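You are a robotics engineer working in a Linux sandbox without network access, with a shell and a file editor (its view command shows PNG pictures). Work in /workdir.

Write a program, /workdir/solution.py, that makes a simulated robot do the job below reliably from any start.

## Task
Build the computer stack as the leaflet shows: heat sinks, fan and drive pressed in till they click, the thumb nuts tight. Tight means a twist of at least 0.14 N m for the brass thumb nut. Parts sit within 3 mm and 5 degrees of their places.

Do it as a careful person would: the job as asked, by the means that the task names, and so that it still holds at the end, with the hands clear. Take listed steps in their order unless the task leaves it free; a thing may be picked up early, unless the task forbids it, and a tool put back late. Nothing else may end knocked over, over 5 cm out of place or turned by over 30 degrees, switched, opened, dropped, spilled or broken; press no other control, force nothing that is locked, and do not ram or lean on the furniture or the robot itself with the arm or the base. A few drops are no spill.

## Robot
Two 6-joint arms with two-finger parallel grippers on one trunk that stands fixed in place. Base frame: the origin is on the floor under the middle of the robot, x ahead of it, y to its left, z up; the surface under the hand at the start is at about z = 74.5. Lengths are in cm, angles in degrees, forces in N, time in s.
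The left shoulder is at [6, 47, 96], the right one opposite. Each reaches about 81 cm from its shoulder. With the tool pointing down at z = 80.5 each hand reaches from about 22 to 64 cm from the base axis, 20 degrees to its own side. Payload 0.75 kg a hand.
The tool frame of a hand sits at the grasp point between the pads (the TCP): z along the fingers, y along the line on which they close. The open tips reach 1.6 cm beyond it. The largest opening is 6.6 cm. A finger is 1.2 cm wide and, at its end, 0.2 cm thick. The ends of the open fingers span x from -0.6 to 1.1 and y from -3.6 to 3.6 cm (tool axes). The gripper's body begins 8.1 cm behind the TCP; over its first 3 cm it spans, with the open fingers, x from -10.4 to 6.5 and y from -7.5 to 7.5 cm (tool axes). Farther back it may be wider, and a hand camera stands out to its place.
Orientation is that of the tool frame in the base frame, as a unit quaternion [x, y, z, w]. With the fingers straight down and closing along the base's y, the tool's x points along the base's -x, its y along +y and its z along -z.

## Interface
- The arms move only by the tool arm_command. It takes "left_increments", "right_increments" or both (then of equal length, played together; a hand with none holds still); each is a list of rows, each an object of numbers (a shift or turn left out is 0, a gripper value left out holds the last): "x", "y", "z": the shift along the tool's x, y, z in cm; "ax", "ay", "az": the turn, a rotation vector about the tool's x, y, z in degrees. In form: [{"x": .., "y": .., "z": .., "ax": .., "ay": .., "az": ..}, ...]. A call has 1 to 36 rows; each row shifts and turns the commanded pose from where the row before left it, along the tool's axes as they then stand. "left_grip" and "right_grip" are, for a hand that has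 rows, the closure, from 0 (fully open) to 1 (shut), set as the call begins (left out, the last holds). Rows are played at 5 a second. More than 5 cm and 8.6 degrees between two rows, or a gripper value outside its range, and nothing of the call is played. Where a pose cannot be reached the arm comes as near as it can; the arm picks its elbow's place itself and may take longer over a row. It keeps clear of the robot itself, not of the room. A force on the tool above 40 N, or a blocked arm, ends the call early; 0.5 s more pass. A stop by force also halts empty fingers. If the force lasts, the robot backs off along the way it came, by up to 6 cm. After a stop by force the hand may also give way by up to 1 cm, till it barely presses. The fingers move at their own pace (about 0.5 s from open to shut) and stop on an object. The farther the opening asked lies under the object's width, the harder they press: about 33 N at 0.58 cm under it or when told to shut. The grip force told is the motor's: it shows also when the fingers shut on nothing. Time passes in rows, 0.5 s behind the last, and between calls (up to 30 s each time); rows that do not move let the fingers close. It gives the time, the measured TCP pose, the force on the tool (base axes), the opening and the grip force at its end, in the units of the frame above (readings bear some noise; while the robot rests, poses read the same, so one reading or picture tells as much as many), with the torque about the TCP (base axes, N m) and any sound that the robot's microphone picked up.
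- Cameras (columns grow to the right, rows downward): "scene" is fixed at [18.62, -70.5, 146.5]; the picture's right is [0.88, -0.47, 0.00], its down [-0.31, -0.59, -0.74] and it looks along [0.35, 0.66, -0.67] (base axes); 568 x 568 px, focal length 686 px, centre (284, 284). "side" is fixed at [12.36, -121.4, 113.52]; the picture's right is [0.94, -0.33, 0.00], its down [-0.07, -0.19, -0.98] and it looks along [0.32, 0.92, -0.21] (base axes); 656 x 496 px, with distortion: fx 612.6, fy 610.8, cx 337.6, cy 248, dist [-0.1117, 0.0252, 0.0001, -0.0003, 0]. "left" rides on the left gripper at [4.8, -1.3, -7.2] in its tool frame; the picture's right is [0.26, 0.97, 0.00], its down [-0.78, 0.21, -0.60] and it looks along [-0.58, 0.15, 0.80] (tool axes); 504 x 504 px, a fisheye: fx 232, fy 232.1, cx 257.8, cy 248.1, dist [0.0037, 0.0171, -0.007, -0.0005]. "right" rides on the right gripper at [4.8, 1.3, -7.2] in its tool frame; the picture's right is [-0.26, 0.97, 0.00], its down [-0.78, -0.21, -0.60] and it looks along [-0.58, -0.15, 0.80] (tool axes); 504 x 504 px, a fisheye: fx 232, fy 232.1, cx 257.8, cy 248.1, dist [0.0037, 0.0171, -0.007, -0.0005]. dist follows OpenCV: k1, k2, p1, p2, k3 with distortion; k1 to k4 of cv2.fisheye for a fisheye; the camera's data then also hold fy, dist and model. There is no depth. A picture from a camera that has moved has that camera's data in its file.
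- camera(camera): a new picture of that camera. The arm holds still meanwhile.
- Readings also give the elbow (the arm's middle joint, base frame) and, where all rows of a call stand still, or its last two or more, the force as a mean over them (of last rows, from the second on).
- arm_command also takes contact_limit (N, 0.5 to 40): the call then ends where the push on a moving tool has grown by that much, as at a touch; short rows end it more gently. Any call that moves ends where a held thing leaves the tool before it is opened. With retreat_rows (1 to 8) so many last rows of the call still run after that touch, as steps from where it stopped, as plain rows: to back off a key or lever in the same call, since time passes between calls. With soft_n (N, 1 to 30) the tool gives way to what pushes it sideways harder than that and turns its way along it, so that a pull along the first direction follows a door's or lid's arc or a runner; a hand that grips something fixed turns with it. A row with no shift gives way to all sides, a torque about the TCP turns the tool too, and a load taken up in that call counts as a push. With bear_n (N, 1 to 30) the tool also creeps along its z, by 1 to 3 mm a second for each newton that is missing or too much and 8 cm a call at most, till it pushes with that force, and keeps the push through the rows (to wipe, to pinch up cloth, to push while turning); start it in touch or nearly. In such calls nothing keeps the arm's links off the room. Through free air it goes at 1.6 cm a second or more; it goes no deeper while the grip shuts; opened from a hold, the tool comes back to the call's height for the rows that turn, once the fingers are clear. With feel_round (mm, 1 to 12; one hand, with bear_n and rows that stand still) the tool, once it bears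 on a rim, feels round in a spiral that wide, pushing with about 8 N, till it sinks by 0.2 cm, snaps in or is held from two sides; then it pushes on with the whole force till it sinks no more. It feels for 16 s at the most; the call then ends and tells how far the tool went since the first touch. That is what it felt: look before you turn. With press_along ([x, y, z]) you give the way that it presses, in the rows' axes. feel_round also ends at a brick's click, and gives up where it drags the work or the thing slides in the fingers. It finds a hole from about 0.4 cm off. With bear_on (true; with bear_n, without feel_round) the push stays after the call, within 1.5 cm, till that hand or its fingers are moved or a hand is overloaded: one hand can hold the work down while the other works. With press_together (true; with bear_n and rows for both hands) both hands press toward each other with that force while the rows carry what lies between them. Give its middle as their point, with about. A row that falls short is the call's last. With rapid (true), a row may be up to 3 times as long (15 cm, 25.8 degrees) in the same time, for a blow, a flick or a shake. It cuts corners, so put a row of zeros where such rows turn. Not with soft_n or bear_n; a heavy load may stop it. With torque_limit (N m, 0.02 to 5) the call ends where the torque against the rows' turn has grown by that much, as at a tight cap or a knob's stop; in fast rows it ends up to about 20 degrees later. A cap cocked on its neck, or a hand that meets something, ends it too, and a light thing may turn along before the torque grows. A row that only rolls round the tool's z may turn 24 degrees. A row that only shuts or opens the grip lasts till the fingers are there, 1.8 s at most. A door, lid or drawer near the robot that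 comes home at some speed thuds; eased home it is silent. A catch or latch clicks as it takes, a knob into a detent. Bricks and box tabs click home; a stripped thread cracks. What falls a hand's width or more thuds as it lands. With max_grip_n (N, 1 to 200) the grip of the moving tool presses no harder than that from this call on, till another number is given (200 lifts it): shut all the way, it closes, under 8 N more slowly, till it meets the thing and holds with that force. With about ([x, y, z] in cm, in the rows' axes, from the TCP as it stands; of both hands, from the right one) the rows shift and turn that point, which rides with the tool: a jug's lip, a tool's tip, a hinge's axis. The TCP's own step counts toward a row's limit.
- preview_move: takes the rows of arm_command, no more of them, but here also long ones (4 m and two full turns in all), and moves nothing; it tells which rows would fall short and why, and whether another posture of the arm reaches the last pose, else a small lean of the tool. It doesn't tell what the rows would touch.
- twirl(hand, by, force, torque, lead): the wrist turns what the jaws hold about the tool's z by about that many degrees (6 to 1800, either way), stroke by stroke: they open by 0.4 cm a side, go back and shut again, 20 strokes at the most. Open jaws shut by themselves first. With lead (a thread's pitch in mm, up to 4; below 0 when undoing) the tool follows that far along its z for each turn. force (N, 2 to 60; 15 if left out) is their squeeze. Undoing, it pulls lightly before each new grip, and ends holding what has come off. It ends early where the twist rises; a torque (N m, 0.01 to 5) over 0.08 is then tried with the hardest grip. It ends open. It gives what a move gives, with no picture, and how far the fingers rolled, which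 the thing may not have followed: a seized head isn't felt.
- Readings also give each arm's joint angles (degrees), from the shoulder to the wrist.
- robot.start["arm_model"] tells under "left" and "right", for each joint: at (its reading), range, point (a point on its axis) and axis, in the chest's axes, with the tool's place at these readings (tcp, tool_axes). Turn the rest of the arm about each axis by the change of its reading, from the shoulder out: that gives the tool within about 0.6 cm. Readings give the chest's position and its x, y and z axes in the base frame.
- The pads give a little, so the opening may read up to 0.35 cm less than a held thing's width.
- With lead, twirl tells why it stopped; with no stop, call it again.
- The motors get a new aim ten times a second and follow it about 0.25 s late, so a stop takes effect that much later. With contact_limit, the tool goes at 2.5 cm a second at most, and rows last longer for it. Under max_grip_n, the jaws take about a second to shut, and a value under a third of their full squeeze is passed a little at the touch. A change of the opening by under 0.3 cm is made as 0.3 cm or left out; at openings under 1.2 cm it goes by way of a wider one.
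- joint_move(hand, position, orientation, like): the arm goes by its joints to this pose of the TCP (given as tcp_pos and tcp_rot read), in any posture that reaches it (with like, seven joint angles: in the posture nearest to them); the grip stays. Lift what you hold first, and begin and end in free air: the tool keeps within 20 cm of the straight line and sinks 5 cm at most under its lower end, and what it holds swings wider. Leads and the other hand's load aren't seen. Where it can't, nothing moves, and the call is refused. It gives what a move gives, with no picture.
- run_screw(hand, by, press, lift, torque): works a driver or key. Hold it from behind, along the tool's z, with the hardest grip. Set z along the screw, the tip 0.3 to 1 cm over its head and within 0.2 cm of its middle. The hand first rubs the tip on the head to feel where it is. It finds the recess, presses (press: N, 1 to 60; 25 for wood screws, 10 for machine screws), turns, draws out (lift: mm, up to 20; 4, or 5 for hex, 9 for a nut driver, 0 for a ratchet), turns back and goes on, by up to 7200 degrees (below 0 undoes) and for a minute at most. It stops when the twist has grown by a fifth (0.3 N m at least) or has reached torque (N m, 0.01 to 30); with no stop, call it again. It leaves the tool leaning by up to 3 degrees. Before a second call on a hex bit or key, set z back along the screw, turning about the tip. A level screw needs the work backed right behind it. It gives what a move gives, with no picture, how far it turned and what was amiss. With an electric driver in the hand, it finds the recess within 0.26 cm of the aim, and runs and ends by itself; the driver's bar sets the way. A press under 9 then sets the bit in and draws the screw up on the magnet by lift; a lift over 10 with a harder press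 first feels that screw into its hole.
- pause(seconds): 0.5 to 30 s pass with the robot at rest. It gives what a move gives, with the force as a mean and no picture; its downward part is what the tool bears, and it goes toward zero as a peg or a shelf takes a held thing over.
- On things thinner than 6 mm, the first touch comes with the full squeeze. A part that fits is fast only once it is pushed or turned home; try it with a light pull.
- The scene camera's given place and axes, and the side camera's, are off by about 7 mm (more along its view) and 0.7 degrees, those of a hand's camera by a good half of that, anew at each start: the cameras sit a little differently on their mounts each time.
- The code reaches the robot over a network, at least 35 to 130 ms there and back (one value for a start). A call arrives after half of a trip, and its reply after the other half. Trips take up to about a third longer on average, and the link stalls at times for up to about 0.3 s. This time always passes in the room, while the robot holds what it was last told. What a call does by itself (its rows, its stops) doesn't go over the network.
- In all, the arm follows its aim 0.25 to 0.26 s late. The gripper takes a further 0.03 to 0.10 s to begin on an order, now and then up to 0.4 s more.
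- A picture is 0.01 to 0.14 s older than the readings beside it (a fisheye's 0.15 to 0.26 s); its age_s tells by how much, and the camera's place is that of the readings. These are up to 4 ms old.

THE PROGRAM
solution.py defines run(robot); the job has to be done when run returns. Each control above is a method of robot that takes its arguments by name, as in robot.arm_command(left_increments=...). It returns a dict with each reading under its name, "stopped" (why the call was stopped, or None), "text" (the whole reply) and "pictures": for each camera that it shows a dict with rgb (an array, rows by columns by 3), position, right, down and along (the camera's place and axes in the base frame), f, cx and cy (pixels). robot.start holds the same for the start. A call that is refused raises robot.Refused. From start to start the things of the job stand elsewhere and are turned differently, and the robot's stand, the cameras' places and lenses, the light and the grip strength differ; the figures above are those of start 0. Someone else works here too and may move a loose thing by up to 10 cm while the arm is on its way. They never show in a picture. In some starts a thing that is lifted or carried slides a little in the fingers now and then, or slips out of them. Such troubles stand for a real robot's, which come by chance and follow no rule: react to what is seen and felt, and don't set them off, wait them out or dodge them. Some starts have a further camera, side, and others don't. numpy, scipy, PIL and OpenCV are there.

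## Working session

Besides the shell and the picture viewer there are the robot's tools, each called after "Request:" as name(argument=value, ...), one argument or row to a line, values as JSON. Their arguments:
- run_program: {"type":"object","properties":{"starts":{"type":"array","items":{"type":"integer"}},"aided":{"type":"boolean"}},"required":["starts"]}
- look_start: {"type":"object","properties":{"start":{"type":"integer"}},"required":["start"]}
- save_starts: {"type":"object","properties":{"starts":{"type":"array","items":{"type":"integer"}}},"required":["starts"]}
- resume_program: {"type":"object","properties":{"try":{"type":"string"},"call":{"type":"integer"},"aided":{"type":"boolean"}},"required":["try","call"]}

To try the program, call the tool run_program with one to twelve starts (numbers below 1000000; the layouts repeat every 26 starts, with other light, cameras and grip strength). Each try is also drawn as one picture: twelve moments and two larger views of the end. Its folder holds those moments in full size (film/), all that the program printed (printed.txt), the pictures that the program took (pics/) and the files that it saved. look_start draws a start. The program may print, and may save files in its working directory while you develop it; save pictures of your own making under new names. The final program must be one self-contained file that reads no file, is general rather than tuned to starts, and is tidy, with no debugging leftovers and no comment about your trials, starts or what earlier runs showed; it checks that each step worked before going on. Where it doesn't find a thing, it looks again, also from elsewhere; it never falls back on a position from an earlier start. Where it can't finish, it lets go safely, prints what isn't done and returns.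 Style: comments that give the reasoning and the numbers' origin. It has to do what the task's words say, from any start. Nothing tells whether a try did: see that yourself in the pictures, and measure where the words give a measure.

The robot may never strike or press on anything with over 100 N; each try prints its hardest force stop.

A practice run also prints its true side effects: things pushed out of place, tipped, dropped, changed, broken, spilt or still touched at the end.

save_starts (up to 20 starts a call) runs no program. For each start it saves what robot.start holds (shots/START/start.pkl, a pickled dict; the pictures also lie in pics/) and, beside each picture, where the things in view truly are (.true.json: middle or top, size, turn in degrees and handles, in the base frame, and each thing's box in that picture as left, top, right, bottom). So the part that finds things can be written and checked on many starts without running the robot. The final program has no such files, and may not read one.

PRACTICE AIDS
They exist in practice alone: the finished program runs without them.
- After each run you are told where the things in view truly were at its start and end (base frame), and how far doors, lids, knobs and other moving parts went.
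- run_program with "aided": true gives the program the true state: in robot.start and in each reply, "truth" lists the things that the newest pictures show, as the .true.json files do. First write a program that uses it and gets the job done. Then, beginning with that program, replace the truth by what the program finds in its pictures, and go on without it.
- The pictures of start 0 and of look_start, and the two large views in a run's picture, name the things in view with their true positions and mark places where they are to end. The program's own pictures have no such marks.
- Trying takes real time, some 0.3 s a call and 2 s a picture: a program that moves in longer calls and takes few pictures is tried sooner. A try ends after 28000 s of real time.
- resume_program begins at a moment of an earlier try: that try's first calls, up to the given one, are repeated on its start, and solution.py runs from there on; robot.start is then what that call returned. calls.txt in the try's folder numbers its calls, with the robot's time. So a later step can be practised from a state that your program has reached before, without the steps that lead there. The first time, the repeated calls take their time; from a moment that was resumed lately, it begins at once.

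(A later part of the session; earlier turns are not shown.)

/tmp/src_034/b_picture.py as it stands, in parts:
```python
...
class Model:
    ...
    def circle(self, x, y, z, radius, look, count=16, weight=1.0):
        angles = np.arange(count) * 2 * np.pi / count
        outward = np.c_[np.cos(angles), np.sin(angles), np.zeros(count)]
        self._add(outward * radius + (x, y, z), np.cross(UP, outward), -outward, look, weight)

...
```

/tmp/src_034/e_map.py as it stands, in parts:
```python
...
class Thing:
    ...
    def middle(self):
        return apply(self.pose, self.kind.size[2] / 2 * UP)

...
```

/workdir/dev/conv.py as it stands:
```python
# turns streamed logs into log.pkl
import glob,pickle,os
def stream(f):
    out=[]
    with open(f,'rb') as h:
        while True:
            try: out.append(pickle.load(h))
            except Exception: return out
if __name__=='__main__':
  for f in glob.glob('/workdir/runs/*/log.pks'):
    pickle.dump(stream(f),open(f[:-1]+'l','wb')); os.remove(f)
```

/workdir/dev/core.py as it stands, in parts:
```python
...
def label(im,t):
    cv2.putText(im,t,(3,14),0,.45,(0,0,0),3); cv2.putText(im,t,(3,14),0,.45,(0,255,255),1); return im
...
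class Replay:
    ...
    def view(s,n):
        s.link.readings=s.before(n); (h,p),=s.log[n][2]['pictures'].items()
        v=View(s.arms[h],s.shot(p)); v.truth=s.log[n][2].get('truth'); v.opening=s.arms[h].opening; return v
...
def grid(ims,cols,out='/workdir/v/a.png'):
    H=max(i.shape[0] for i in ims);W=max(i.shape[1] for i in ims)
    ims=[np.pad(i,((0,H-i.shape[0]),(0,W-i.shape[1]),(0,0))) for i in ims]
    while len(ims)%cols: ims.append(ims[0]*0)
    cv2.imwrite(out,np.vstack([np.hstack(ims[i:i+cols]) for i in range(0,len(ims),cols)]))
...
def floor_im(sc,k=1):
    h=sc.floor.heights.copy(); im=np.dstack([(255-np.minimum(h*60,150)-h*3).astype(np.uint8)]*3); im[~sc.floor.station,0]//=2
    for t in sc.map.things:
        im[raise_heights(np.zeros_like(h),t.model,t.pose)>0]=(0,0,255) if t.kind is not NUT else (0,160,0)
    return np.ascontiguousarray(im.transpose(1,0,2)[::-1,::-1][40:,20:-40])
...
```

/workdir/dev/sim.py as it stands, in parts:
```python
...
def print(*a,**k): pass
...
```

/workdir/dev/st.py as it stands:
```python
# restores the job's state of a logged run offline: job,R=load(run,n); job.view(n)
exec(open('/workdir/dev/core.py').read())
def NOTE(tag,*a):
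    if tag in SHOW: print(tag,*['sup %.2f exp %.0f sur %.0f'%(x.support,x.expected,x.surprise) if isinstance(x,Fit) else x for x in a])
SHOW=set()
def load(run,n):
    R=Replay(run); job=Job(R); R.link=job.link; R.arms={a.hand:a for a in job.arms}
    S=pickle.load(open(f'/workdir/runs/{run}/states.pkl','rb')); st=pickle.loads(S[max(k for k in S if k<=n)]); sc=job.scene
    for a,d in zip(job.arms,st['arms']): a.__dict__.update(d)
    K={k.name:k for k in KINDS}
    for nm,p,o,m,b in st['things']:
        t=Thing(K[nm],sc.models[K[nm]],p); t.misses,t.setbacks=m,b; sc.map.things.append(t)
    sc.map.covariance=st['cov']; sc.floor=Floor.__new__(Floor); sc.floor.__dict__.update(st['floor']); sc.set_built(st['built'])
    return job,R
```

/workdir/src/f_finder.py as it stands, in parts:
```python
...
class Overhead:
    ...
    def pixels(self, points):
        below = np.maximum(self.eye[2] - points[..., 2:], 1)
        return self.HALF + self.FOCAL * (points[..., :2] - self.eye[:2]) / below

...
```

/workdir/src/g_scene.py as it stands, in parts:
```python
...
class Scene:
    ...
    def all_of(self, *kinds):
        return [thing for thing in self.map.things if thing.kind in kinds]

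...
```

Request:
run_program(
  starts=[90,91,92,93,94,95,96,97,98,99],
  aided=true,
)

```text
start 90: the program ran to its end; ended at 928 s after 617 calls; force stops 0; side effects: none; picture: runs/036_start90/film.png
truly, at the start (base frame, cm): stack frame middle [44.7, 6.2, 78.2], turned -179.0 degrees; main board middle [32.4, 22.3, 75.4], turned 69.0 degrees; add-on board middle [52.2, 36.8, 76.2], turned -86.0 degrees; vented top panel middle [61.4, 37.5, 75.8], turned -86.0 degrees; long spacer middle [27.1, -12.4, 76.0], turned -17.0 degrees; short spacer middle [35.0, -13.3, 75.6], turned -39.0 degrees; long spacer middle [29.5, 1.3, 76.0], turned 147.0 degrees; short spacer middle [35.1, -16.8, 75.6], turned 67.0 degrees; long spacer middle [32.2, 5.5, 76.0], turned -133.0 degrees; short spacer middle [52.7, 16.6, 75.6], turned -141.0 degrees; long spacer middle [58.4, 6.7, 76.0], turned -112.0 degrees; short spacer middle [55.2, 11.2, 75.6], turned -18.0 degrees; large heat sink middle [61.9, 12.9, 75.3], turned -18.0 degrees; small heat sink middle [46.7, 17.8, 75.2], turned -37.0 degrees; small fan middle [44.6, 23.5, 75.1], turned -8.0 degrees; finned drive middle [41.4, 15.7, 75.1], turned 17.0 degrees
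truly, at the end (base frame, cm): stack frame middle [41.1, 12.9, 78.2], turned 158.0 degrees; main board middle [41.1, 13.0, 77.1], turned 158.0 degrees; add-on board middle [41.1, 13.0, 79.1], turned 158.0 degrees; vented top panel middle [61.4, 37.5, 75.8], turned -86.0 degrees; long spacer middle [45.4, 8.7, 77.1], turned 3.0 degrees; short spacer middle [35.0, -13.3, 75.6], turned -39.0 degrees; long spacer middle [36.7, 17.1, 77.1], turned -66.0 degrees; short spacer middle [35.1, -16.8, 75.6], turned 67.0 degrees; long spacer middle [47.1, 12.8, 77.1], turned 126.0 degrees; short spacer middle [52.7, 16.6, 75.6], turned -141.0 degrees; long spacer middle [35.0, 13.1, 77.1], turned 78.0 degrees; short spacer middle [55.2, 11.2, 75.6], turned -18.0 degrees; large heat sink middle [41.7, 11.7, 77.3], turned -112.0 degrees; small heat sink middle [38.1, 14.0, 77.2], turned -112.0 degrees; small fan middle [43.2, 12.2, 79.3], turned -112.0 degrees; finned drive middle [53.5, 23.0, 75.1], turned 30.0 degrees
main board: the main board isn't where it was
large heat sink: the large heat sink slipped out of the fingers
long spacer: the long spacer slipped out of the fingers
long spacer: the long spacer slipped out of the fingers
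fan: the fan slipped out of the fingers
fan: the fan didn't click
fan: the fan didn't click
fan: the fan didn't click
fan: the fan didn't click
fan: the fan didn't click
fan: the fan didn't click
fan: the fan didn't click
not done: fan, drive, short spacer, short spacer, short spacer, short spacer, top panel, thumb nut, thumb nut, thumb nut, thumb nut
calls 618 sim 928 real 1253 cpu 144 mem 259

start 91: the program ran to its end; ended at 2077 s after 1214 calls; force stops 0; side effects: none; picture: runs/036_start91/film.png
truly, at the start (base frame, cm): stack frame middle [50.1, 7.3, 78.2], turned 82.0 degrees; main board middle [33.5, 17.7, 75.4], turned -91.0 degrees; add-on board middle [41.6, 30.5, 76.2], turned -99.0 degrees; vented top panel middle [50.7, 29.0, 75.8], turned -99.0 degrees; long spacer middle [49.6, -15.6, 76.6], turned 110.0 degrees; short spacer middle [66.5, -10.9, 75.6], turned -65.0 degrees; long spacer middle [29.2, -22.2, 76.0], turned 30.0 degrees; short spacer middle [42.7, -9.3, 75.6], turned 112.0 degrees; long spacer middle [40.6, -13.2, 76.0], turned -73.0 degrees; short spacer middle [34.6, -19.5, 75.6], turned 115.0 degrees; long spacer middle [58.5, 3.3, 76.0], turned -133.0 degrees; short spacer middle [37.0, -24.7, 75.6], turned 178.0 degrees; large heat sink middle [62.3, -9.1, 75.3], turned -7.0 degrees; small heat sink middle [57.6, -4.5, 75.2], turned 132.0 degrees; small fan middle [64.8, 7.5, 75.1], turned -74.0 degrees; finned drive middle [43.2, 19.0, 75.1], turned 88.0 degrees
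truly, at the end (base frame, cm): stack frame middle [42.6, 12.9, 78.2], turned 60.0 degrees; main board middle [42.6, 12.9, 77.1], turned 60.0 degrees; add-on board middle [42.6, 13.0, 79.1], turned 60.0 degrees; vented top panel middle [42.6, 12.9, 81.1], turned -120.0 degrees; long spacer middle [43.5, 18.9, 77.1], turned -144.0 degrees; short spacer middle [43.5, 18.9, 79.8], turned -5.0 degrees; long spacer middle [47.3, 16.7, 77.1], turned 128.0 degrees; short spacer middle [47.3, 16.7, 79.8], turned -170.0 degrees; long spacer middle [41.7, 7.0, 77.1], turned -75.0 degrees; short spacer middle [41.8, 7.0, 79.8], turned 99.0 degrees; long spacer middle [37.9, 9.1, 77.1], turned 121.0 degrees; short spacer middle [37.9, 9.2, 79.8], turned 128.0 degrees; large heat sink middle [41.2, 12.5, 77.3], turned -120.0 degrees; small heat sink middle [44.0, 15.8, 77.2], turned 60.0 degrees; small fan middle [41.5, 11.0, 79.4], turned -120.0 degrees; finned drive middle [44.0, 15.3, 79.4], turned -120.0 degrees
large heat sink: the large heat sink isn't where it was
large heat sink: the large heat sink isn't where it was
long spacer: the long spacer slipped out of the fingers
long spacer: the long spacer slipped out of the fingers
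top panel: the top panel slipped out of the fingers
thumb nut: the thumb nut slipped out of the fingers
thumb nut: the thumb nut slipped out of the fingers
calls 1215 sim 2077 real 1964 cpu 219 mem 262

start 92: the program ran to its end; ended at 560 s after 337 calls; force stops 0; side effects: none; picture: runs/036_start92/film.png
truly, at the start (base frame, cm): stack frame middle [36.7, 8.1, 78.2], turned 105.0 degrees; main board middle [28.2, 28.1, 76.8], turned 0.0 degrees; add-on board middle [39.9, 31.1, 76.2], turned -89.0 degrees; vented top panel middle [49.1, 31.2, 75.8], turned -89.0 degrees; long spacer middle [53.9, -0.1, 76.0], turned -70.0 degrees; short spacer middle [37.4, -3.0, 75.6], turned 22.0 degrees; long spacer middle [27.5, 8.1, 76.0], turned 164.0 degrees; short spacer middle [61.7, -22.3, 75.6], turned -85.0 degrees; long spacer middle [49.3, -0.2, 76.0], turned 105.0 degrees; short spacer middle [37.4, -10.0, 75.6], turned 119.0 degrees; long spacer middle [38.8, -29.0, 76.0], turned -36.0 degrees; short spacer middle [44.8, -16.5, 76.2], turned 132.0 degrees; large heat sink middle [32.3, -18.5, 75.3], turned 138.0 degrees; small heat sink middle [25.6, -27.4, 75.2], turned 108.0 degrees; small fan middle [53.2, 5.4, 75.1], turned -170.0 degrees; finned drive middle [52.5, 17.0, 75.1], turned 20.0 degrees
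truly, at the end (base frame, cm): stack frame middle [36.7, 8.0, 78.2], turned 105.0 degrees; main board middle [36.6, 8.1, 77.1], turned 105.0 degrees; add-on board middle [39.9, 31.1, 76.2], turned -89.0 degrees; vented top panel middle [49.1, 31.2, 75.8], turned -89.0 degrees; long spacer middle [36.1, 2.1, 77.1], turned -111.0 degrees; short spacer middle [37.4, -3.0, 75.6], turned 22.0 degrees; long spacer middle [40.3, 3.1, 77.1], turned 105.0 degrees; short spacer middle [61.7, -22.3, 75.6], turned -85.0 degrees; long spacer middle [37.1, -1.2, 75.2], turned -54.0 degrees; short spacer middle [37.4, -10.0, 75.6], turned 119.0 degrees; long spacer middle [37.3, 14.0, 77.1], turned 128.0 degrees; short spacer middle [44.8, -16.5, 76.2], turned 132.0 degrees; large heat sink middle [35.9, 6.8, 77.3], turned 15.0 degrees; small heat sink middle [35.6, 11.1, 77.2], turned 105.0 degrees; small fan middle [53.2, 5.4, 75.1], turned -170.0 degrees; finned drive middle [52.5, 17.0, 75.1], turned 20.0 degrees
long spacer: the long spacer slipped out of the fingers
long spacer: the long spacer can't be reached
long spacer: the long spacer can't be reached
long spacer: the long spacer can't be reached
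long spacer: the long spacer can't be reached
long spacer: the long spacer can't be reached
long spacer: the long spacer can't be reached
long spacer: the long spacer can't be reached
long spacer: the long spacer can't be reached
not done: long spacer, add-on board, fan, drive, short spacer, short spacer, short spacer, short spacer, top panel, thumb nut, thumb nut, thumb nut, thumb nut
calls 338 sim 560 real 618 cpu 89 mem 262

start 93: the program ran to its end; ended at 142 s after 51 calls; force stops 0; side effects: none; picture: runs/036_start93/film.png
truly, at the start (base frame, cm): stack frame middle [50.9, 26.3, 78.2], turned 103.0 degrees; main board middle [39.4, 29.8, 75.4], turned 94.0 degrees; add-on board middle [52.6, 43.8, 76.2], turned -80.0 degrees; vented top panel middle [61.7, 45.4, 75.8], turned -80.0 degrees; long spacer middle [38.5, -9.7, 76.0], turned 46.0 degrees; short spacer middle [59.8, 7.1, 75.6], turned -91.0 degrees; long spacer middle [42.5, -8.7, 76.0], turned -86.0 degrees; short spacer middle [44.9, 10.8, 75.6], turned 26.0 degrees; long spacer middle [28.4, -13.0, 76.0], turned 34.0 degrees; short spacer middle [41.4, -15.2, 75.6], turned 108.0 degrees; long spacer middle [50.0, 2.0, 76.6], turned 58.0 degrees; short spacer middle [28.9, -1.6, 75.6], turned -173.0 degrees; large heat sink middle [53.5, 11.4, 75.3], turned -40.0 degrees; small heat sink middle [42.4, 3.5, 75.2], turned 40.0 degrees; small fan middle [36.9, 6.6, 75.1], turned 135.0 degrees; finned drive middle [30.1, 26.6, 75.1], turned -74.0 degrees
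truly, at the end (base frame, cm): stack frame middle [50.9, 26.3, 78.2], turned 103.0 degrees; main board middle [39.4, 29.8, 75.4], turned 94.0 degrees; add-on board middle [52.6, 43.8, 76.2], turned -80.0 degrees; vented top panel middle [61.7, 45.4, 75.8], turned -80.0 degrees; long spacer middle [38.5, -9.7, 76.0], turned 46.0 degrees; short spacer middle [59.8, 7.1, 75.6], turned -91.0 degrees; long spacer middle [42.5, -8.7, 76.0], turned -86.0 degrees; short spacer middle [44.9, 10.8, 75.6], turned 26.0 degrees; long spacer middle [28.4, -13.0, 76.0], turned 34.0 degrees; short spacer middle [41.4, -15.2, 75.6], turned 108.0 degrees; long spacer middle [50.0, 2.0, 76.6], turned 58.0 degrees; short spacer middle [28.9, -1.6, 75.6], turned -173.0 degrees; large heat sink middle [53.5, 11.4, 75.3], turned -40.0 degrees; small heat sink middle [42.4, 3.5, 75.2], turned 40.0 degrees; small fan middle [36.9, 6.6, 75.1], turned 135.0 degrees; finned drive middle [30.1, 26.6, 75.1], turned -74.0 degrees
main board: the thumb nut isn't where it was
main board: the thumb nut isn't where it was
main board: the thumb nut isn't where it was
main board: the thumb nut isn't where it was
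main board: the thumb nut isn't where it was
main board: the thumb nut isn't where it was
main board: the thumb nut isn't where it was
main board: the thumb nut isn't where it was
not done: main board, large heat sink, small heat sink, long spacer, long spacer, long spacer, long spacer, add-on board, fan, drive, short spacer, short spacer, short spacer, short spacer, top panel, thumb nut, thumb nut, thumb nut, thumb nut
calls 52 sim 142 real 335 cpu 73 mem 261

start 94: the program ran to its end; ended at 738 s after 454 calls; force stops 3, the hardest at 46 N; side effects: none; picture: runs/036_start94/film.png
truly, at the start (base frame, cm): stack frame middle [57.1, 7.4, 78.2], turned -64.0 degrees; main board middle [40.3, 17.4, 75.4], turned -146.0 degrees; add-on board middle [45.8, 32.3, 76.2], turned -83.0 degrees; vented top panel middle [54.9, 33.4, 75.8], turned -83.0 degrees; long spacer middle [48.4, -3.8, 76.0], turned 60.0 degrees; short spacer middle [34.4, -7.3, 75.6], turned -136.0 degrees; long spacer middle [40.7, -28.2, 76.0], turned 154.0 degrees; short spacer middle [39.2, 3.0, 75.6], turned 131.0 degrees; long spacer middle [59.6, -28.1, 76.0], turned 61.0 degrees; short spacer middle [63.2, -23.1, 75.6], turned -172.0 degrees; long spacer middle [57.8, -18.0, 76.0], turned 7.0 degrees; short spacer middle [60.5, -14.0, 75.6], turned 32.0 degrees; large heat sink middle [42.4, -22.6, 75.3], turned -156.0 degrees; small heat sink middle [30.6, 0.9, 75.2], turned -43.0 degrees; small fan middle [28.9, 16.3, 75.1], turned -163.0 degrees; finned drive middle [36.8, 22.6, 75.1], turned -117.0 degrees
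truly, at the end (base frame, cm): stack frame middle [42.9, 13.0, 78.2], turned -39.0 degrees; main board middle [42.9, 13.0, 77.1], turned -39.0 degrees; add-on board middle [45.8, 32.3, 76.2], turned -83.0 degrees; vented top panel middle [54.9, 33.4, 75.8], turned -83.0 degrees; long spacer middle [48.4, -3.8, 76.0], turned 60.0 degrees; short spacer middle [34.4, -7.3, 75.6], turned -136.0 degrees; long spacer middle [40.7, -28.2, 76.0], turned 154.0 degrees; short spacer middle [39.2, 3.0, 75.6], turned 131.0 degrees; long spacer middle [59.6, -28.1, 76.0], turned 61.0 degrees; short spacer middle [63.2, -23.1, 75.6], turned -172.0 degrees; long spacer middle [57.8, -18.0, 76.0], turned 7.0 degrees; short spacer middle [60.5, -14.0, 75.6], turned 32.0 degrees; large heat sink middle [42.7, 14.4, 77.3], turned -129.0 degrees; small heat sink middle [45.5, 11.1, 77.2], turned -87.0 degrees; small fan middle [28.9, 16.3, 75.1], turned -163.0 degrees; finned drive middle [36.8, 22.6, 75.1], turned -117.0 degrees
main board: the main board isn't where it was
small heat sink: the small heat sink slipped out of the fingers
small heat sink: the small heat sink didn't click
small heat sink: the small heat sink didn't click
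small heat sink: the small heat sink didn't click
small heat sink: the small heat sink didn't click
small heat sink: the small heat sink didn't click
small heat sink: the small heat sink didn't click
small heat sink: the small heat sink didn't click
not done: small heat sink, long spacer, long spacer, long spacer, long spacer, add-on board, fan, drive, short spacer, short spacer, short spacer, short spacer, top panel, thumb nut, thumb nut, thumb nut, thumb nut
calls 455 sim 738 real 798 cpu 137 mem 259

start 95: the program ran to its end; ended at 801 s after 371 calls; force stops 0; side effects: none; picture: runs/036_start95/film.png
truly, at the start (base frame, cm): stack frame middle [47.2, 8.6, 78.2], turned -168.0 degrees; main board middle [33.3, 21.3, 76.6], turned 158.0 degrees; add-on board middle [45.3, 23.2, 76.2], turned -86.0 degrees; vented top panel middle [54.5, 23.8, 75.8], turned -86.0 degrees; long spacer middle [27.4, 3.2, 76.0], turned -76.0 degrees; short spacer middle [43.5, -14.4, 75.6], turned 121.0 degrees; long spacer middle [66.3, -21.4, 76.0], turned -179.0 degrees; short spacer middle [58.2, 4.3, 75.6], turned 122.0 degrees; long spacer middle [52.7, -10.1, 76.0], turned 141.0 degrees; short spacer middle [29.5, -12.1, 75.6], turned 159.0 degrees; long spacer middle [60.2, -6.6, 76.0], turned 32.0 degrees; short spacer middle [56.3, -20.5, 75.6], turned 144.0 degrees; large heat sink middle [45.9, -8.9, 75.3], turned 155.0 degrees; small heat sink middle [40.7, 0.4, 75.2], turned 58.0 degrees; small fan middle [31.2, -20.5, 75.1], turned -1.0 degrees; finned drive middle [39.9, -5.4, 75.1], turned -130.0 degrees
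truly, at the end (base frame, cm): stack frame middle [41.0, 9.5, 78.2], turned -167.0 degrees; main board middle [40.9, 9.5, 77.1], turned -167.0 degrees; add-on board middle [45.3, 23.2, 76.2], turned -86.0 degrees; vented top panel middle [54.5, 23.8, 75.8], turned -86.0 degrees; long spacer middle [27.4, 3.2, 76.0], turned -76.0 degrees; short spacer middle [43.5, -14.4, 75.6], turned 121.0 degrees; long spacer middle [66.3, -21.4, 76.0], turned -179.0 degrees; short spacer middle [58.2, 4.3, 75.6], turned 122.0 degrees; long spacer middle [52.7, -10.1, 76.0], turned 141.0 degrees; short spacer middle [29.5, -12.1, 75.6], turned 159.0 degrees; long spacer middle [60.2, -6.6, 76.0], turned 32.0 degrees; short spacer middle [56.3, -20.5, 75.6], turned 144.0 degrees; large heat sink middle [32.7, -2.6, 75.8], turned -107.0 degrees; small heat sink middle [40.7, 0.4, 75.2], turned 58.0 degrees; small fan middle [31.2, -20.5, 75.1], turned -1.0 degrees; finned drive middle [39.9, -5.4, 75.1], turned -130.0 degrees
large heat sink: the large heat sink slipped out of the fingers
large heat sink: the large heat sink didn't click
large heat sink: the large heat sink isn't where it was
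large heat sink: the large heat sink isn't where it was
large heat sink: the large heat sink isn't where it was
large heat sink: the large heat sink isn't where it was
large heat sink: the large heat sink isn't where it was
large heat sink: the large heat sink isn't where it was
not done: large heat sink, small heat sink, long spacer, long spacer, long spacer, long spacer, add-on board, fan, drive, short spacer, short spacer, short spacer, short spacer, top panel, thumb nut, thumb nut, thumb nut, thumb nut
calls 372 sim 801 real 797 cpu 168 mem 277

start 96: the program ran to its end; ended at 914 s after 492 calls; force stops 0; side effects: none; picture: runs/036_start96/film.png
truly, at the start (base frame, cm): stack frame middle [56.0, 0.8, 78.2], turned -80.0 degrees; main board middle [54.8, 18.7, 76.0], turned 93.0 degrees; add-on board middle [39.1, 18.6, 76.2], turned -90.0 degrees; vented top panel middle [48.3, 18.6, 75.8], turned -90.0 degrees; long spacer middle [42.1, -7.8, 76.0], turned 125.0 degrees; short spacer middle [58.1, -18.4, 75.6], turned 65.0 degrees; long spacer middle [34.2, -13.9, 76.0], turned 82.0 degrees; short spacer middle [37.7, -19.8, 75.6], turned -129.0 degrees; long spacer middle [60.1, -21.9, 76.0], turned 121.0 degrees; short spacer middle [36.3, -10.4, 75.6], turned 87.0 degrees; long spacer middle [44.8, 3.4, 76.0], turned 60.0 degrees; short spacer middle [46.4, -21.6, 76.2], turned 24.0 degrees; large heat sink middle [34.7, -27.7, 75.3], turned 60.0 degrees; small heat sink middle [49.2, -32.6, 75.2], turned 90.0 degrees; small fan middle [29.9, -6.9, 75.1], turned 175.0 degrees; finned drive middle [41.2, -1.5, 75.1], turned -130.0 degrees
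truly, at the end (base frame, cm): stack frame middle [34.2, 2.5, 78.2], turned -143.0 degrees; main board middle [34.2, 2.6, 77.1], turned -143.0 degrees; add-on board middle [39.1, 18.6, 76.2], turned -90.0 degrees; vented top panel middle [48.3, 18.6, 75.8], turned -90.0 degrees; long spacer middle [34.6, 30.8, 76.0], turned -169.0 degrees; short spacer middle [58.1, -18.4, 75.6], turned 65.0 degrees; long spacer middle [34.2, -13.9, 76.0], turned 82.0 degrees; short spacer middle [37.7, -19.8, 75.6], turned -129.0 degrees; long spacer middle [60.1, -21.9, 76.0], turned 121.0 degrees; short spacer middle [36.3, -10.4, 75.6], turned 87.0 degrees; long spacer middle [46.5, 30.7, 76.0], turned 90.0 degrees; short spacer middle [46.4, -21.6, 76.2], turned 24.0 degrees; large heat sink middle [35.6, 2.4, 77.3], turned 37.0 degrees; small heat sink middle [31.8, 0.5, 77.2], turned 37.0 degrees; small fan middle [30.0, 11.3, 75.1], turned 179.0 degrees; finned drive middle [58.6, 28.8, 75.1], turned -90.0 degrees
main board: the long spacer slipped out of the fingers
large heat sink: the large heat sink slipped out of the fingers
small heat sink: the small heat sink isn't where it was
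small heat sink: the small heat sink slipped out of the fingers
small heat sink: the small heat sink can't be reached
small heat sink: the fan was in the way
small heat sink: the small heat sink didn't click
small heat sink: the small heat sink didn't click
small heat sink: the small heat sink didn't click
small heat sink: the small heat sink didn't click
not done: small heat sink, long spacer, long spacer, long spacer, long spacer, add-on board, fan, drive, short spacer, short spacer, short spacer, short spacer, top panel, thumb nut, thumb nut, thumb nut, thumb nut
calls 493 sim 914 real 943 cpu 185 mem 268

start 97: the program ran to its end; ended at 1872 s after 1063 calls; force stops 0; side effects: none; picture: runs/036_start97/film.png
truly, at the start (base frame, cm): stack frame middle [41.2, 17.3, 78.2], turned -126.0 degrees; main board middle [47.7, 30.5, 76.4], turned -2.0 degrees; add-on board middle [40.0, 43.5, 76.2], turned -85.0 degrees; vented top panel middle [49.2, 44.4, 75.8], turned -85.0 degrees; long spacer middle [48.9, -3.6, 76.6], turned 79.0 degrees; short spacer middle [54.7, -7.2, 75.2], turned -81.0 degrees; long spacer middle [38.9, -5.0, 76.0], turned -164.0 degrees; short spacer middle [32.7, -13.4, 75.6], turned -136.0 degrees; long spacer middle [56.9, -11.9, 76.0], turned -126.0 degrees; short spacer middle [56.0, 16.4, 75.6], turned -80.0 degrees; long spacer middle [37.2, -0.1, 76.0], turned 83.0 degrees; short spacer middle [55.0, 21.8, 75.6], turned 91.0 degrees; large heat sink middle [33.1, 29.1, 75.3], turned 30.0 degrees; small heat sink middle [28.9, -13.8, 75.2], turned -48.0 degrees; small fan middle [55.5, 29.5, 75.1], turned 44.0 degrees; finned drive middle [45.5, 31.6, 75.1], turned -79.0 degrees
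truly, at the end (base frame, cm): stack frame middle [39.4, 21.3, 78.2], turned -168.0 degrees; main board middle [39.3, 21.2, 77.1], turned -168.0 degrees; add-on board middle [39.4, 21.2, 79.1], turned -167.0 degrees; vented top panel middle [39.4, 21.3, 81.1], turned -168.0 degrees; long spacer middle [45.3, 20.3, 77.1], turned 139.0 degrees; short spacer middle [34.4, 17.9, 79.8], turned 27.0 degrees; long spacer middle [33.5, 22.2, 77.1], turned 73.0 degrees; short spacer middle [45.3, 20.2, 79.8], turned -92.0 degrees; long spacer middle [34.4, 17.9, 77.1], turned 172.0 degrees; short spacer middle [33.4, 22.2, 79.8], turned -8.0 degrees; long spacer middle [44.3, 24.6, 77.1], turned -173.0 degrees; short spacer middle [44.3, 24.6, 79.8], turned -138.0 degrees; large heat sink middle [40.5, 20.4, 77.3], turned 102.0 degrees; small heat sink middle [36.2, 20.3, 77.2], turned 12.0 degrees; small fan middle [41.6, 21.7, 79.4], turned -167.0 degrees; finned drive middle [36.7, 20.6, 79.4], turned 13.0 degrees
long spacer: the long spacer slipped out of the fingers
fan: the fan slipped out of the fingers
short spacer: the short spacer isn't where it was
top panel: the top panel slipped out of the fingers
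thumb nut: the frame isn't where it was
calls 1064 sim 1872 real 1899 cpu 199 mem 270

start 98: the program ran to its end; ended at 519 s after 214 calls; force stops 0; side effects: none; picture: runs/036_start98/film.png
truly, at the start (base frame, cm): stack frame middle [51.1, 2.6, 78.2], turned -95.0 degrees; main board middle [30.8, 26.0, 76.6], turned 7.0 degrees; add-on board middle [41.3, 22.3, 76.2], turned -89.0 degrees; vented top panel middle [50.5, 22.5, 75.8], turned -89.0 degrees; long spacer middle [58.5, 11.5, 76.0], turned 180.0 degrees; short spacer middle [29.1, -24.8, 75.6], turned 66.0 degrees; long spacer middle [38.6, -26.0, 76.0], turned -149.0 degrees; short spacer middle [67.4, -29.4, 75.6], turned -140.0 degrees; long spacer middle [35.9, -13.8, 76.0], turned 151.0 degrees; short spacer middle [44.9, -8.1, 75.6], turned 169.0 degrees; long spacer middle [64.7, -24.6, 76.0], turned 156.0 degrees; short spacer middle [30.8, -9.2, 75.6], turned 46.0 degrees; large heat sink middle [42.5, -3.4, 75.3], turned -11.0 degrees; small heat sink middle [62.5, -3.2, 75.2], turned -160.0 degrees; small fan middle [42.1, 10.5, 75.1], turned 4.0 degrees; finned drive middle [30.4, 10.2, 75.1], turned 102.0 degrees
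truly, at the end (base frame, cm): stack frame middle [38.0, 9.1, 78.2], turned -37.0 degrees; main board middle [38.0, 9.1, 77.1], turned -37.0 degrees; add-on board middle [41.3, 22.3, 76.2], turned -89.0 degrees; vented top panel middle [50.5, 22.5, 75.8], turned -89.0 degrees; long spacer middle [58.5, 11.5, 76.0], turned 180.0 degrees; short spacer middle [29.1, -24.8, 75.6], turned 66.0 degrees; long spacer middle [38.6, -26.0, 76.0], turned -149.0 degrees; short spacer middle [67.4, -29.4, 75.6], turned -140.0 degrees; long spacer middle [35.9, -13.8, 76.0], turned 151.0 degrees; short spacer middle [44.9, -8.1, 75.6], turned 169.0 degrees; long spacer middle [64.7, -24.6, 76.0], turned 156.0 degrees; short spacer middle [30.8, -9.2, 75.6], turned 46.0 degrees; large heat sink middle [57.5, 19.3, 75.8], turned 84.0 degrees; small heat sink middle [62.5, -3.2, 75.2], turned -160.0 degrees; small fan middle [55.2, 23.7, 75.9], turned -1.0 degrees; finned drive middle [30.2, -3.4, 75.1], turned 90.0 degrees
main board: the fan slipped out of the fingers
main board: the large heat sink slipped out of the fingers
large heat sink: the large heat sink isn't where it was
large heat sink: the large heat sink isn't where it was
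large heat sink: the large heat sink isn't where it was
large heat sink: the large heat sink isn't where it was
large heat sink: the large heat sink isn't where it was
large heat sink: the large heat sink isn't where it was
large heat sink: the large heat sink isn't where it was
large heat sink: the large heat sink isn't where it was
not done: large heat sink, small heat sink, long spacer, long spacer, long spacer, long spacer, add-on board, fan, drive, short spacer, short spacer, short spacer, short spacer, top panel, thumb nut, thumb nut, thumb nut, thumb nut
calls 215 sim 519 real 577 cpu 122 mem 259

start 99: the program ran to its end; ended at 2129 s after 1269 calls; force stops 0; side effects: none; picture: runs/036_start99/film.png
truly, at the start (base frame, cm): stack frame middle [47.5, 13.3, 78.2], turned -98.0 degrees; main board middle [33.2, 41.8, 75.4], turned 178.0 degrees; add-on board middle [46.4, 33.5, 76.2], turned -90.0 degrees; vented top panel middle [55.6, 33.6, 75.8], turned -90.0 degrees; long spacer middle [61.2, 9.0, 76.0], turned 35.0 degrees; short spacer middle [35.5, -22.4, 75.6], turned -159.0 degrees; long spacer middle [60.7, -15.1, 76.0], turned 35.0 degrees; short spacer middle [63.0, -18.6, 75.6], turned -16.0 degrees; long spacer middle [32.9, -5.8, 76.0], turned -36.0 degrees; short spacer middle [30.3, -11.9, 75.6], turned -151.0 degrees; long spacer middle [46.3, 2.0, 76.0], turned 61.0 degrees; short spacer middle [35.7, -18.7, 75.6], turned 8.0 degrees; large heat sink middle [31.0, 17.5, 75.3], turned -165.0 degrees; small heat sink middle [53.5, -23.8, 75.2], turned 4.0 degrees; small fan middle [37.0, 16.5, 75.1], turned -101.0 degrees; finned drive middle [61.1, 13.7, 75.1], turned 77.0 degrees
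truly, at the end (base frame, cm): stack frame middle [46.2, 15.2, 78.2], turned -129.0 degrees; main board middle [46.2, 15.2, 77.1], turned -129.0 degrees; add-on board middle [46.2, 15.3, 79.1], turned -129.0 degrees; vented top panel middle [46.1, 15.2, 81.1], turned -129.0 degrees; long spacer middle [44.4, 9.4, 77.1], turned -63.0 degrees; short spacer middle [41.0, 12.2, 79.8], turned 132.0 degrees; long spacer middle [51.3, 18.2, 77.1], turned 113.0 degrees; short spacer middle [44.3, 9.4, 79.8], turned -64.0 degrees; long spacer middle [47.9, 20.9, 77.1], turned -39.0 degrees; short spacer middle [47.9, 20.9, 79.8], turned -43.0 degrees; long spacer middle [41.0, 12.2, 77.1], turned -58.0 degrees; short spacer middle [51.4, 18.2, 79.8], turned 119.0 degrees; large heat sink middle [47.6, 15.3, 77.3], turned 141.0 degrees; small heat sink middle [44.4, 12.6, 77.2], turned 141.0 degrees; small fan middle [47.6, 17.0, 79.4], turned 141.0 degrees; finned drive middle [44.5, 13.2, 79.4], turned 51.0 degrees
large heat sink: the large heat sink isn't where it was
large heat sink: the large heat sink slipped out of the fingers
long spacer: the long spacer slipped out of the fingers
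long spacer: the long spacer slipped out of the fingers
add-on board: the add-on board slipped out of the fingers
top panel: the top panel slipped out of the fingers
top panel: the top panel slipped out of the fingers
thumb nut: the thumb nut slipped out of the fingers
thumb nut: the thumb nut slipped out of the fingers
thumb nut: the thumb nut slipped out of the fingers
thumb nut: the thumb nut slipped out of the fingers
calls 1270 sim 2129 real 2067 cpu 264 mem 262
```

```bash
cd /workdir && python dev/conv.py >/dev/null 2>&1; for s in 90 91 92 94 95 96 97 98 99; do echo == $s; grep -E "DROP|TRUTH" runs/036_start$s/notes.txt | cut -c1-190; done
```

```text
== 90
95 t204 DROP large heat sink [40.42  3.26 82.33] 0.43
99 t208 TRUTH [([40.2, 3.0, 75.3], 0)]
169 t314 DROP long spacer [36.59  8.   82.71] 0.60
173 t318 TRUTH [([27.1, -12.4, 76.0], 0), ([29.5, 1.3, 76.0], 0), ([36.4, 7.6, 76.0], 0), ([58.4, 6.7, 76.0], 0)]
296 t518 DROP long spacer [42.11  4.32 78.11] 1.08
300 t522 TRUTH [([45.6, 8.6, 77.1], 0), ([36.8, 17.0, 77.1], 0), ([47.2, 12.7, 77.1], 0), ([41.7, 4.1, 76.0], 0)]
364 t619 DROP fan [43.81 17.01 83.06] 0.40
368 t623 TRUTH [([45.3, 21.4, 75.1], 180)]
== 91
256 t499 DROP long spacer [45.33 15.62 82.83] 0.26
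260 t502 TRUTH [([59.0, 11.1, 75.2], 90), ([29.2, -22.2, 76.0], 0), ([44.3, 6.5, 77.1], 0), ([58.5, 3.3, 76.0], 0)]
274 t524 DROP long spacer [ 29.18 -18.06  78.07] 1.35
278 t528 TRUTH [([59.0, 11.1, 75.2], 90), ([29.5, -18.0, 76.0], 0), ([44.3, 6.5, 77.1], 0), ([58.5, 3.3, 76.0], 0)]
681 t1180 DROP top panel [43.18 23.73 83.03] 0.41
685 t1184 TRUTH [([44.2, 25.7, 75.8], 1)]
722 t1243 DROP thumb nut [30.34  6.89 82.51] 0.85
726 t1247 TRUTH []
739 t1267 DROP thumb nut [39.82  6.7  82.98] 0.42
743 t1270 TRUTH []
== 92
257 t436 DROP long spacer [36.57  1.53 81.97] 0.23
261 t440 TRUTH [([53.9, -0.1, 76.0], 0), ([40.3, 3.2, 77.1], 0), ([37.1, -1.2, 75.2], 90), ([37.3, 14.0, 77.1], 0)]
== 94
179 t361 DROP small heat sink [42.9   9.57 82.85] 0.33
183 t365 TRUTH [([46.5, 2.9, 75.2], 90)]
== 95
84 t160 DROP large heat sink [42.09 -6.96 77.66] 0.52
88 t163 TRUTH [([44.2, -7.7, 75.8], 90)]
== 96
162 t362 DROP long spacer [29.79  3.72 77.94] 0.95
166 t366 TRUTH [([30.2, 3.6, 76.0], 0), ([34.2, -13.9, 76.0], 0), ([60.1, -21.9, 76.0], 0), ([46.5, 30.7, 76.0], 0)]
239 t534 DROP large heat sink [40.56 -9.14 79.62] 18.04
243 t537 TRUTH [([40.9, -9.6, 75.3], 0)]
327 t675 DROP small heat sink [30.07  2.96 82.44] 0.17
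331 t678 TRUTH [([26.0, 4.4, 75.2], 180)]
== 97
188 t382 DROP long spacer [35.5  -3.26 77.73] 0.46
192 t386 TRUTH [([48.9, -3.6, 76.6], 0), ([35.9, -3.6, 76.0], 0), ([56.9, -11.9, 76.0], 0), ([42.7, 23.1, 77.1], 0)]
333 t608 DROP fan [53.37 28.64 82.41] 1.18
337 t611 TRUTH [([54.6, 29.0, 75.1], 0)]
575 t1030 DROP top panel [48.51 44.59 78.26] 0.24
579 t1033 TRUTH [([49.3, 44.3, 75.8], 0)]
== 98
42 t100 DROP fan [52.28 23.02 77.98] 0.48
46 t104 TRUTH [([54.9, 23.5, 76.0], 27)]
80 t179 DROP large heat sink [53.51 20.53 82.53] 0.25
84 t182 TRUTH [([57.5, 19.3, 75.8], 90)]
== 99
89 t189 DROP large heat sink [32.06 22.74 79.03] 0.53
93 t192 TRUTH [([31.4, 22.8, 75.3], 0)]
185 t340 DROP long spacer [35.02 -1.24 82.25] 2.14
189 t344 TRUTH [([61.2, 9.0, 76.0], 0), ([60.7, -15.1, 76.0], 0), ([34.5, -1.2, 76.0], 0), ([46.3, 2.0, 76.0], 0)]
202 t365 DROP long spacer [40.68 10.64 82.62] 0.30
206 t368 TRUTH [([61.2, 9.0, 76.0], 0), ([60.7, -15.1, 76.0], 0), ([39.9, 10.8, 77.1], 0), ([46.3, 2.0, 76.0], 0)]
385 t662 DROP add-on board [37.48 21.8  82.99] 0.35
389 t665 TRUTH [([36.9, 21.9, 75.8], 7)]
666 t1099 DROP top panel [47.9  27.88 82.87] 0.64
670 t1102 TRUTH [([47.8, 29.3, 75.8], 1)]
725 t1211 DROP thumb nut [34.62  8.68 82.32] 1.37
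729 t1215 TRUTH []
968 t1606 DROP thumb nut [49.02 -0.44 77.31] 2.25
972 t1609 TRUTH []
```

```bash
cd /workdir && grep -v " move " runs/036_start93/notes.txt | awk '$1>=31' | cut -c1-150 | head -50
```

```text
32 t49 new frame sup 0.63 exp 245 sur 29 0.00 25.96 [53.1  26.43 75.37]
32 t49 new main board sup 0.82 exp 216 sur 2 0.91 18.85 [41.64 30.5  75.72]
32 t49 ring main board 1.00
32 t49 new fan sup 0.82 exp 100 sur 1 0.95 -30.63 [37.58  7.7  74.31]
32 t49 ring fan 0.95
32 t49 new drive sup 0.58 exp 95 sur 0 0.94 1.68 [32.31 28.78 74.41]
32 t49 ring drive 0.98
32 t49 new large heat sink sup 0.59 exp 84 sur 0 0.96 -142.40 [54.9  11.34 74.41]
32 t49 ring large heat sink 1.00
32 t49 new small heat sink sup 0.46 exp 38 sur 2 0.91 16.69 [42.93  4.22 74.48]
32 t49 new long spacer sup 0.64 exp 70 sur 2 0.84 -88.91 [ 27.82 -10.41  74.37]
32 t49 ring long spacer 0.97
32 t49 new long spacer sup 0.70 exp 70 sur 2 0.86 -78.00 [37.86 -8.25 74.35]
32 t49 ring long spacer 1.00
32 t49 new long spacer sup 0.69 exp 70 sur 1 0.83 -99.92 [41.87 -7.56 74.39]
32 t49 ring long spacer 1.00
32 t49 new short spacer sup 0.62 exp 60 sur 1 0.87 44.98 [ 40.16 -13.57  74.32]
32 t49 ring short spacer 1.00
32 t49 new short spacer sup 0.35 exp 60 sur 1 0.73 38.12 [35.53 -1.04 74.47]
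32 t49 new short spacer sup 0.62 exp 60 sur 1 0.96 46.41 [29.08  0.3  74.38]
32 t49 ring short spacer 1.00
32 t49 new short spacer sup 0.68 exp 60 sur 0 0.86 45.26 [61.09  6.44 74.4 ]
32 t49 ring short spacer 1.00
32 t49 new short spacer sup 0.66 exp 60 sur 1 0.88 43.33 [46.11 11.33 74.37]
32 t49 ring short spacer 0.98
32 t49 new thumb nut sup 0.70 exp 40 sur 0 0.91 38.12 [35.72 -1.23 74.4 ]
32 t49 ring thumb nut 1.00
32 t49 new thumb nut sup 0.71 exp 40 sur 0 0.93 36.95 [41.4  19.47 74.41]
32 t49 ring thumb nut 1.00
32 t49 new thumb nut sup 0.79 exp 40 sur 1 0.93 36.10 [67.41 20.4  74.34]
32 t49 ring thumb nut 1.00
32 t49 track main board sup 0.86 exp 294 sur 7 True
32 t49 track drive sup 0.75 exp 90 sur 13 True
32 t49 track thumb nut sup 0.83 exp 40 sur 1 True
32 t49 new add-on board sup 0.59 exp 445 sur 1 0.96 -75.08 [52.97 43.07 76.14]
32 t49 ring add-on board 0.28
32 t49 new top panel sup 0.54 exp 291 sur 2 0.25 -77.31 [62.05 44.56 76.15]
32 t49 new small heat sink sup 0.64 exp 52 sur 0 0.88 20.13 [42.45  2.77 74.5 ]
32 t49 ring small heat sink 1.00
32 t49 new long spacer sup 0.84 exp 70 sur 0 0.83 26.86 [50.63  0.3  74.41]
32 t49 ring long spacer 0.12
32 t49 new long spacer sup 0.53 exp 66 sur 2 0.56 7.79 [60.53 38.32 74.99]
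32 t49 new long spacer sup 0.52 exp 66 sur 8 0.56 33.08 [59.62 42.13 75.1 ]
32 t49 track add-on board sup 0.66 exp 347 sur 1 True
32 t49 track main board sup 0.72 exp 298 sur 1 True
32 t49 track drive sup 0.88 exp 75 sur 2 True
32 t49 track large heat sink sup 0.68 exp 84 sur 2 True
32 t49 track short spacer sup 0.82 exp 60 sur 3 True
32 t49 track thumb nut sup 0.69 exp 40 sur 0 True
32 t49 new top panel sup 0.61 exp 242 sur 7 0.21 -97.67 [62.15 44.66 75.99]
```

```bash
cd /workdir && grep -v " move " runs/036_start93/notes.txt | awk '$1>=33' | grep -v "track .* True" | cut -c1-170 | head -40; grep -E "new thumb" runs/036_start93/notes.txt | cut -c1-120; grep -E "track thumb" runs/036_start93/notes.txt | awk '$1>=33' | head -20
```

```text
35 t88 track thumb nut sup 0.03 exp 40 sur 0 False
35 t88 trouble the thumb nut isn't where it was
35 t88 prepare None ['thumb nut'] False -1.92
37 t94 track thumb nut sup 0.01 exp 40 sur 0 False
37 t94 trouble the thumb nut isn't where it was
37 t94 prepare None ['thumb nut'] False -1.92
39 t102 track thumb nut sup 0.01 exp 40 sur 0 False
39 t102 trouble the thumb nut isn't where it was
39 t102 prepare None ['thumb nut'] False -1.92
41 t109 track thumb nut sup 0.01 exp 40 sur 0 False
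41 t109 trouble the thumb nut isn't where it was
41 t109 prepare None ['thumb nut'] False -1.91
43 t116 track thumb nut sup 0.01 exp 40 sur 0 False
43 t116 trouble the thumb nut isn't where it was
43 t116 prepare None ['thumb nut'] False -1.91
45 t123 track thumb nut sup 0.01 exp 40 sur 0 False
45 t123 trouble the thumb nut isn't where it was
45 t123 prepare None ['thumb nut'] False -1.91
47 t129 track thumb nut sup 0.01 exp 40 sur 0 False
47 t129 trouble the thumb nut isn't where it was
47 t129 prepare None ['thumb nut'] False -1.91
49 t135 track thumb nut sup 0.01 exp 40 sur 0 False
49 t135 trouble the thumb nut isn't where it was
49 t135 step 0
32 t49 new thumb nut sup 0.70 exp 40 sur 0 0.91 38.12 [35.72 -1.23 74.4 ]
32 t49 new thumb nut sup 0.71 exp 40 sur 0 0.93 36.95 [41.4  19.47 74.41]
32 t49 new thumb nut sup 0.79 exp 40 sur 1 0.93 36.10 [67.41 20.4  74.34]
32 t49 new thumb nut sup 0.84 exp 40 sur 0 0.85 37.81 [61.33 -2.83 74.37]
32 t49 new thumb nut sup 0.63 exp 40 sur 0 0.84 32.70 [78.71  2.57 75.44]
35 t88 track thumb nut sup 0.03 exp 40 sur 0 False
37 t94 track thumb nut sup 0.01 exp 40 sur 0 False
39 t102 track thumb nut sup 0.01 exp 40 sur 0 False
41 t109 track thumb nut sup 0.01 exp 40 sur 0 False
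43 t116 track thumb nut sup 0.01 exp 40 sur 0 False
45 t123 track thumb nut sup 0.01 exp 40 sur 0 False
47 t129 track thumb nut sup 0.01 exp 40 sur 0 False
49 t135 track thumb nut sup 0.01 exp 40 sur 0 False
```

```bash
cd /workdir && cat > /tmp/b.py <<'E'
exec(open('/workdir/dev/st.py').read())
job,R=load('036_start93',49); sc=job.scene
for t in sc.all_of(NUT): print(t.middle,t.misses,t.setbacks)
ims=[]
for n in (32,35,37):
    v=R.view(n); im=np.ascontiguousarray(v.picture.rgb[...,::-1]).astype(np.uint8)
    for t in sc.all_of(NUT):
        p=v.pixels(t.middle[None])[0]; cv2.circle(im,(int(p[0]),int(p[1])),14,(0,0,255) if t.misses else (0,255,0),1)
    ims.append(label(im,str(n)))
ims.append(floor_im(sc))
grid(ims,2)
E
python /tmp/b.py
```

```text
[36.23 -2.72 75.1 ] 0 0
[40.09 18.32 75.1 ] 0 0
[64.56 20.68 75.1 ] 16 0
[61.55 -1.93 75.09] 0 0
[78.67  4.47 75.71] 0 0
```

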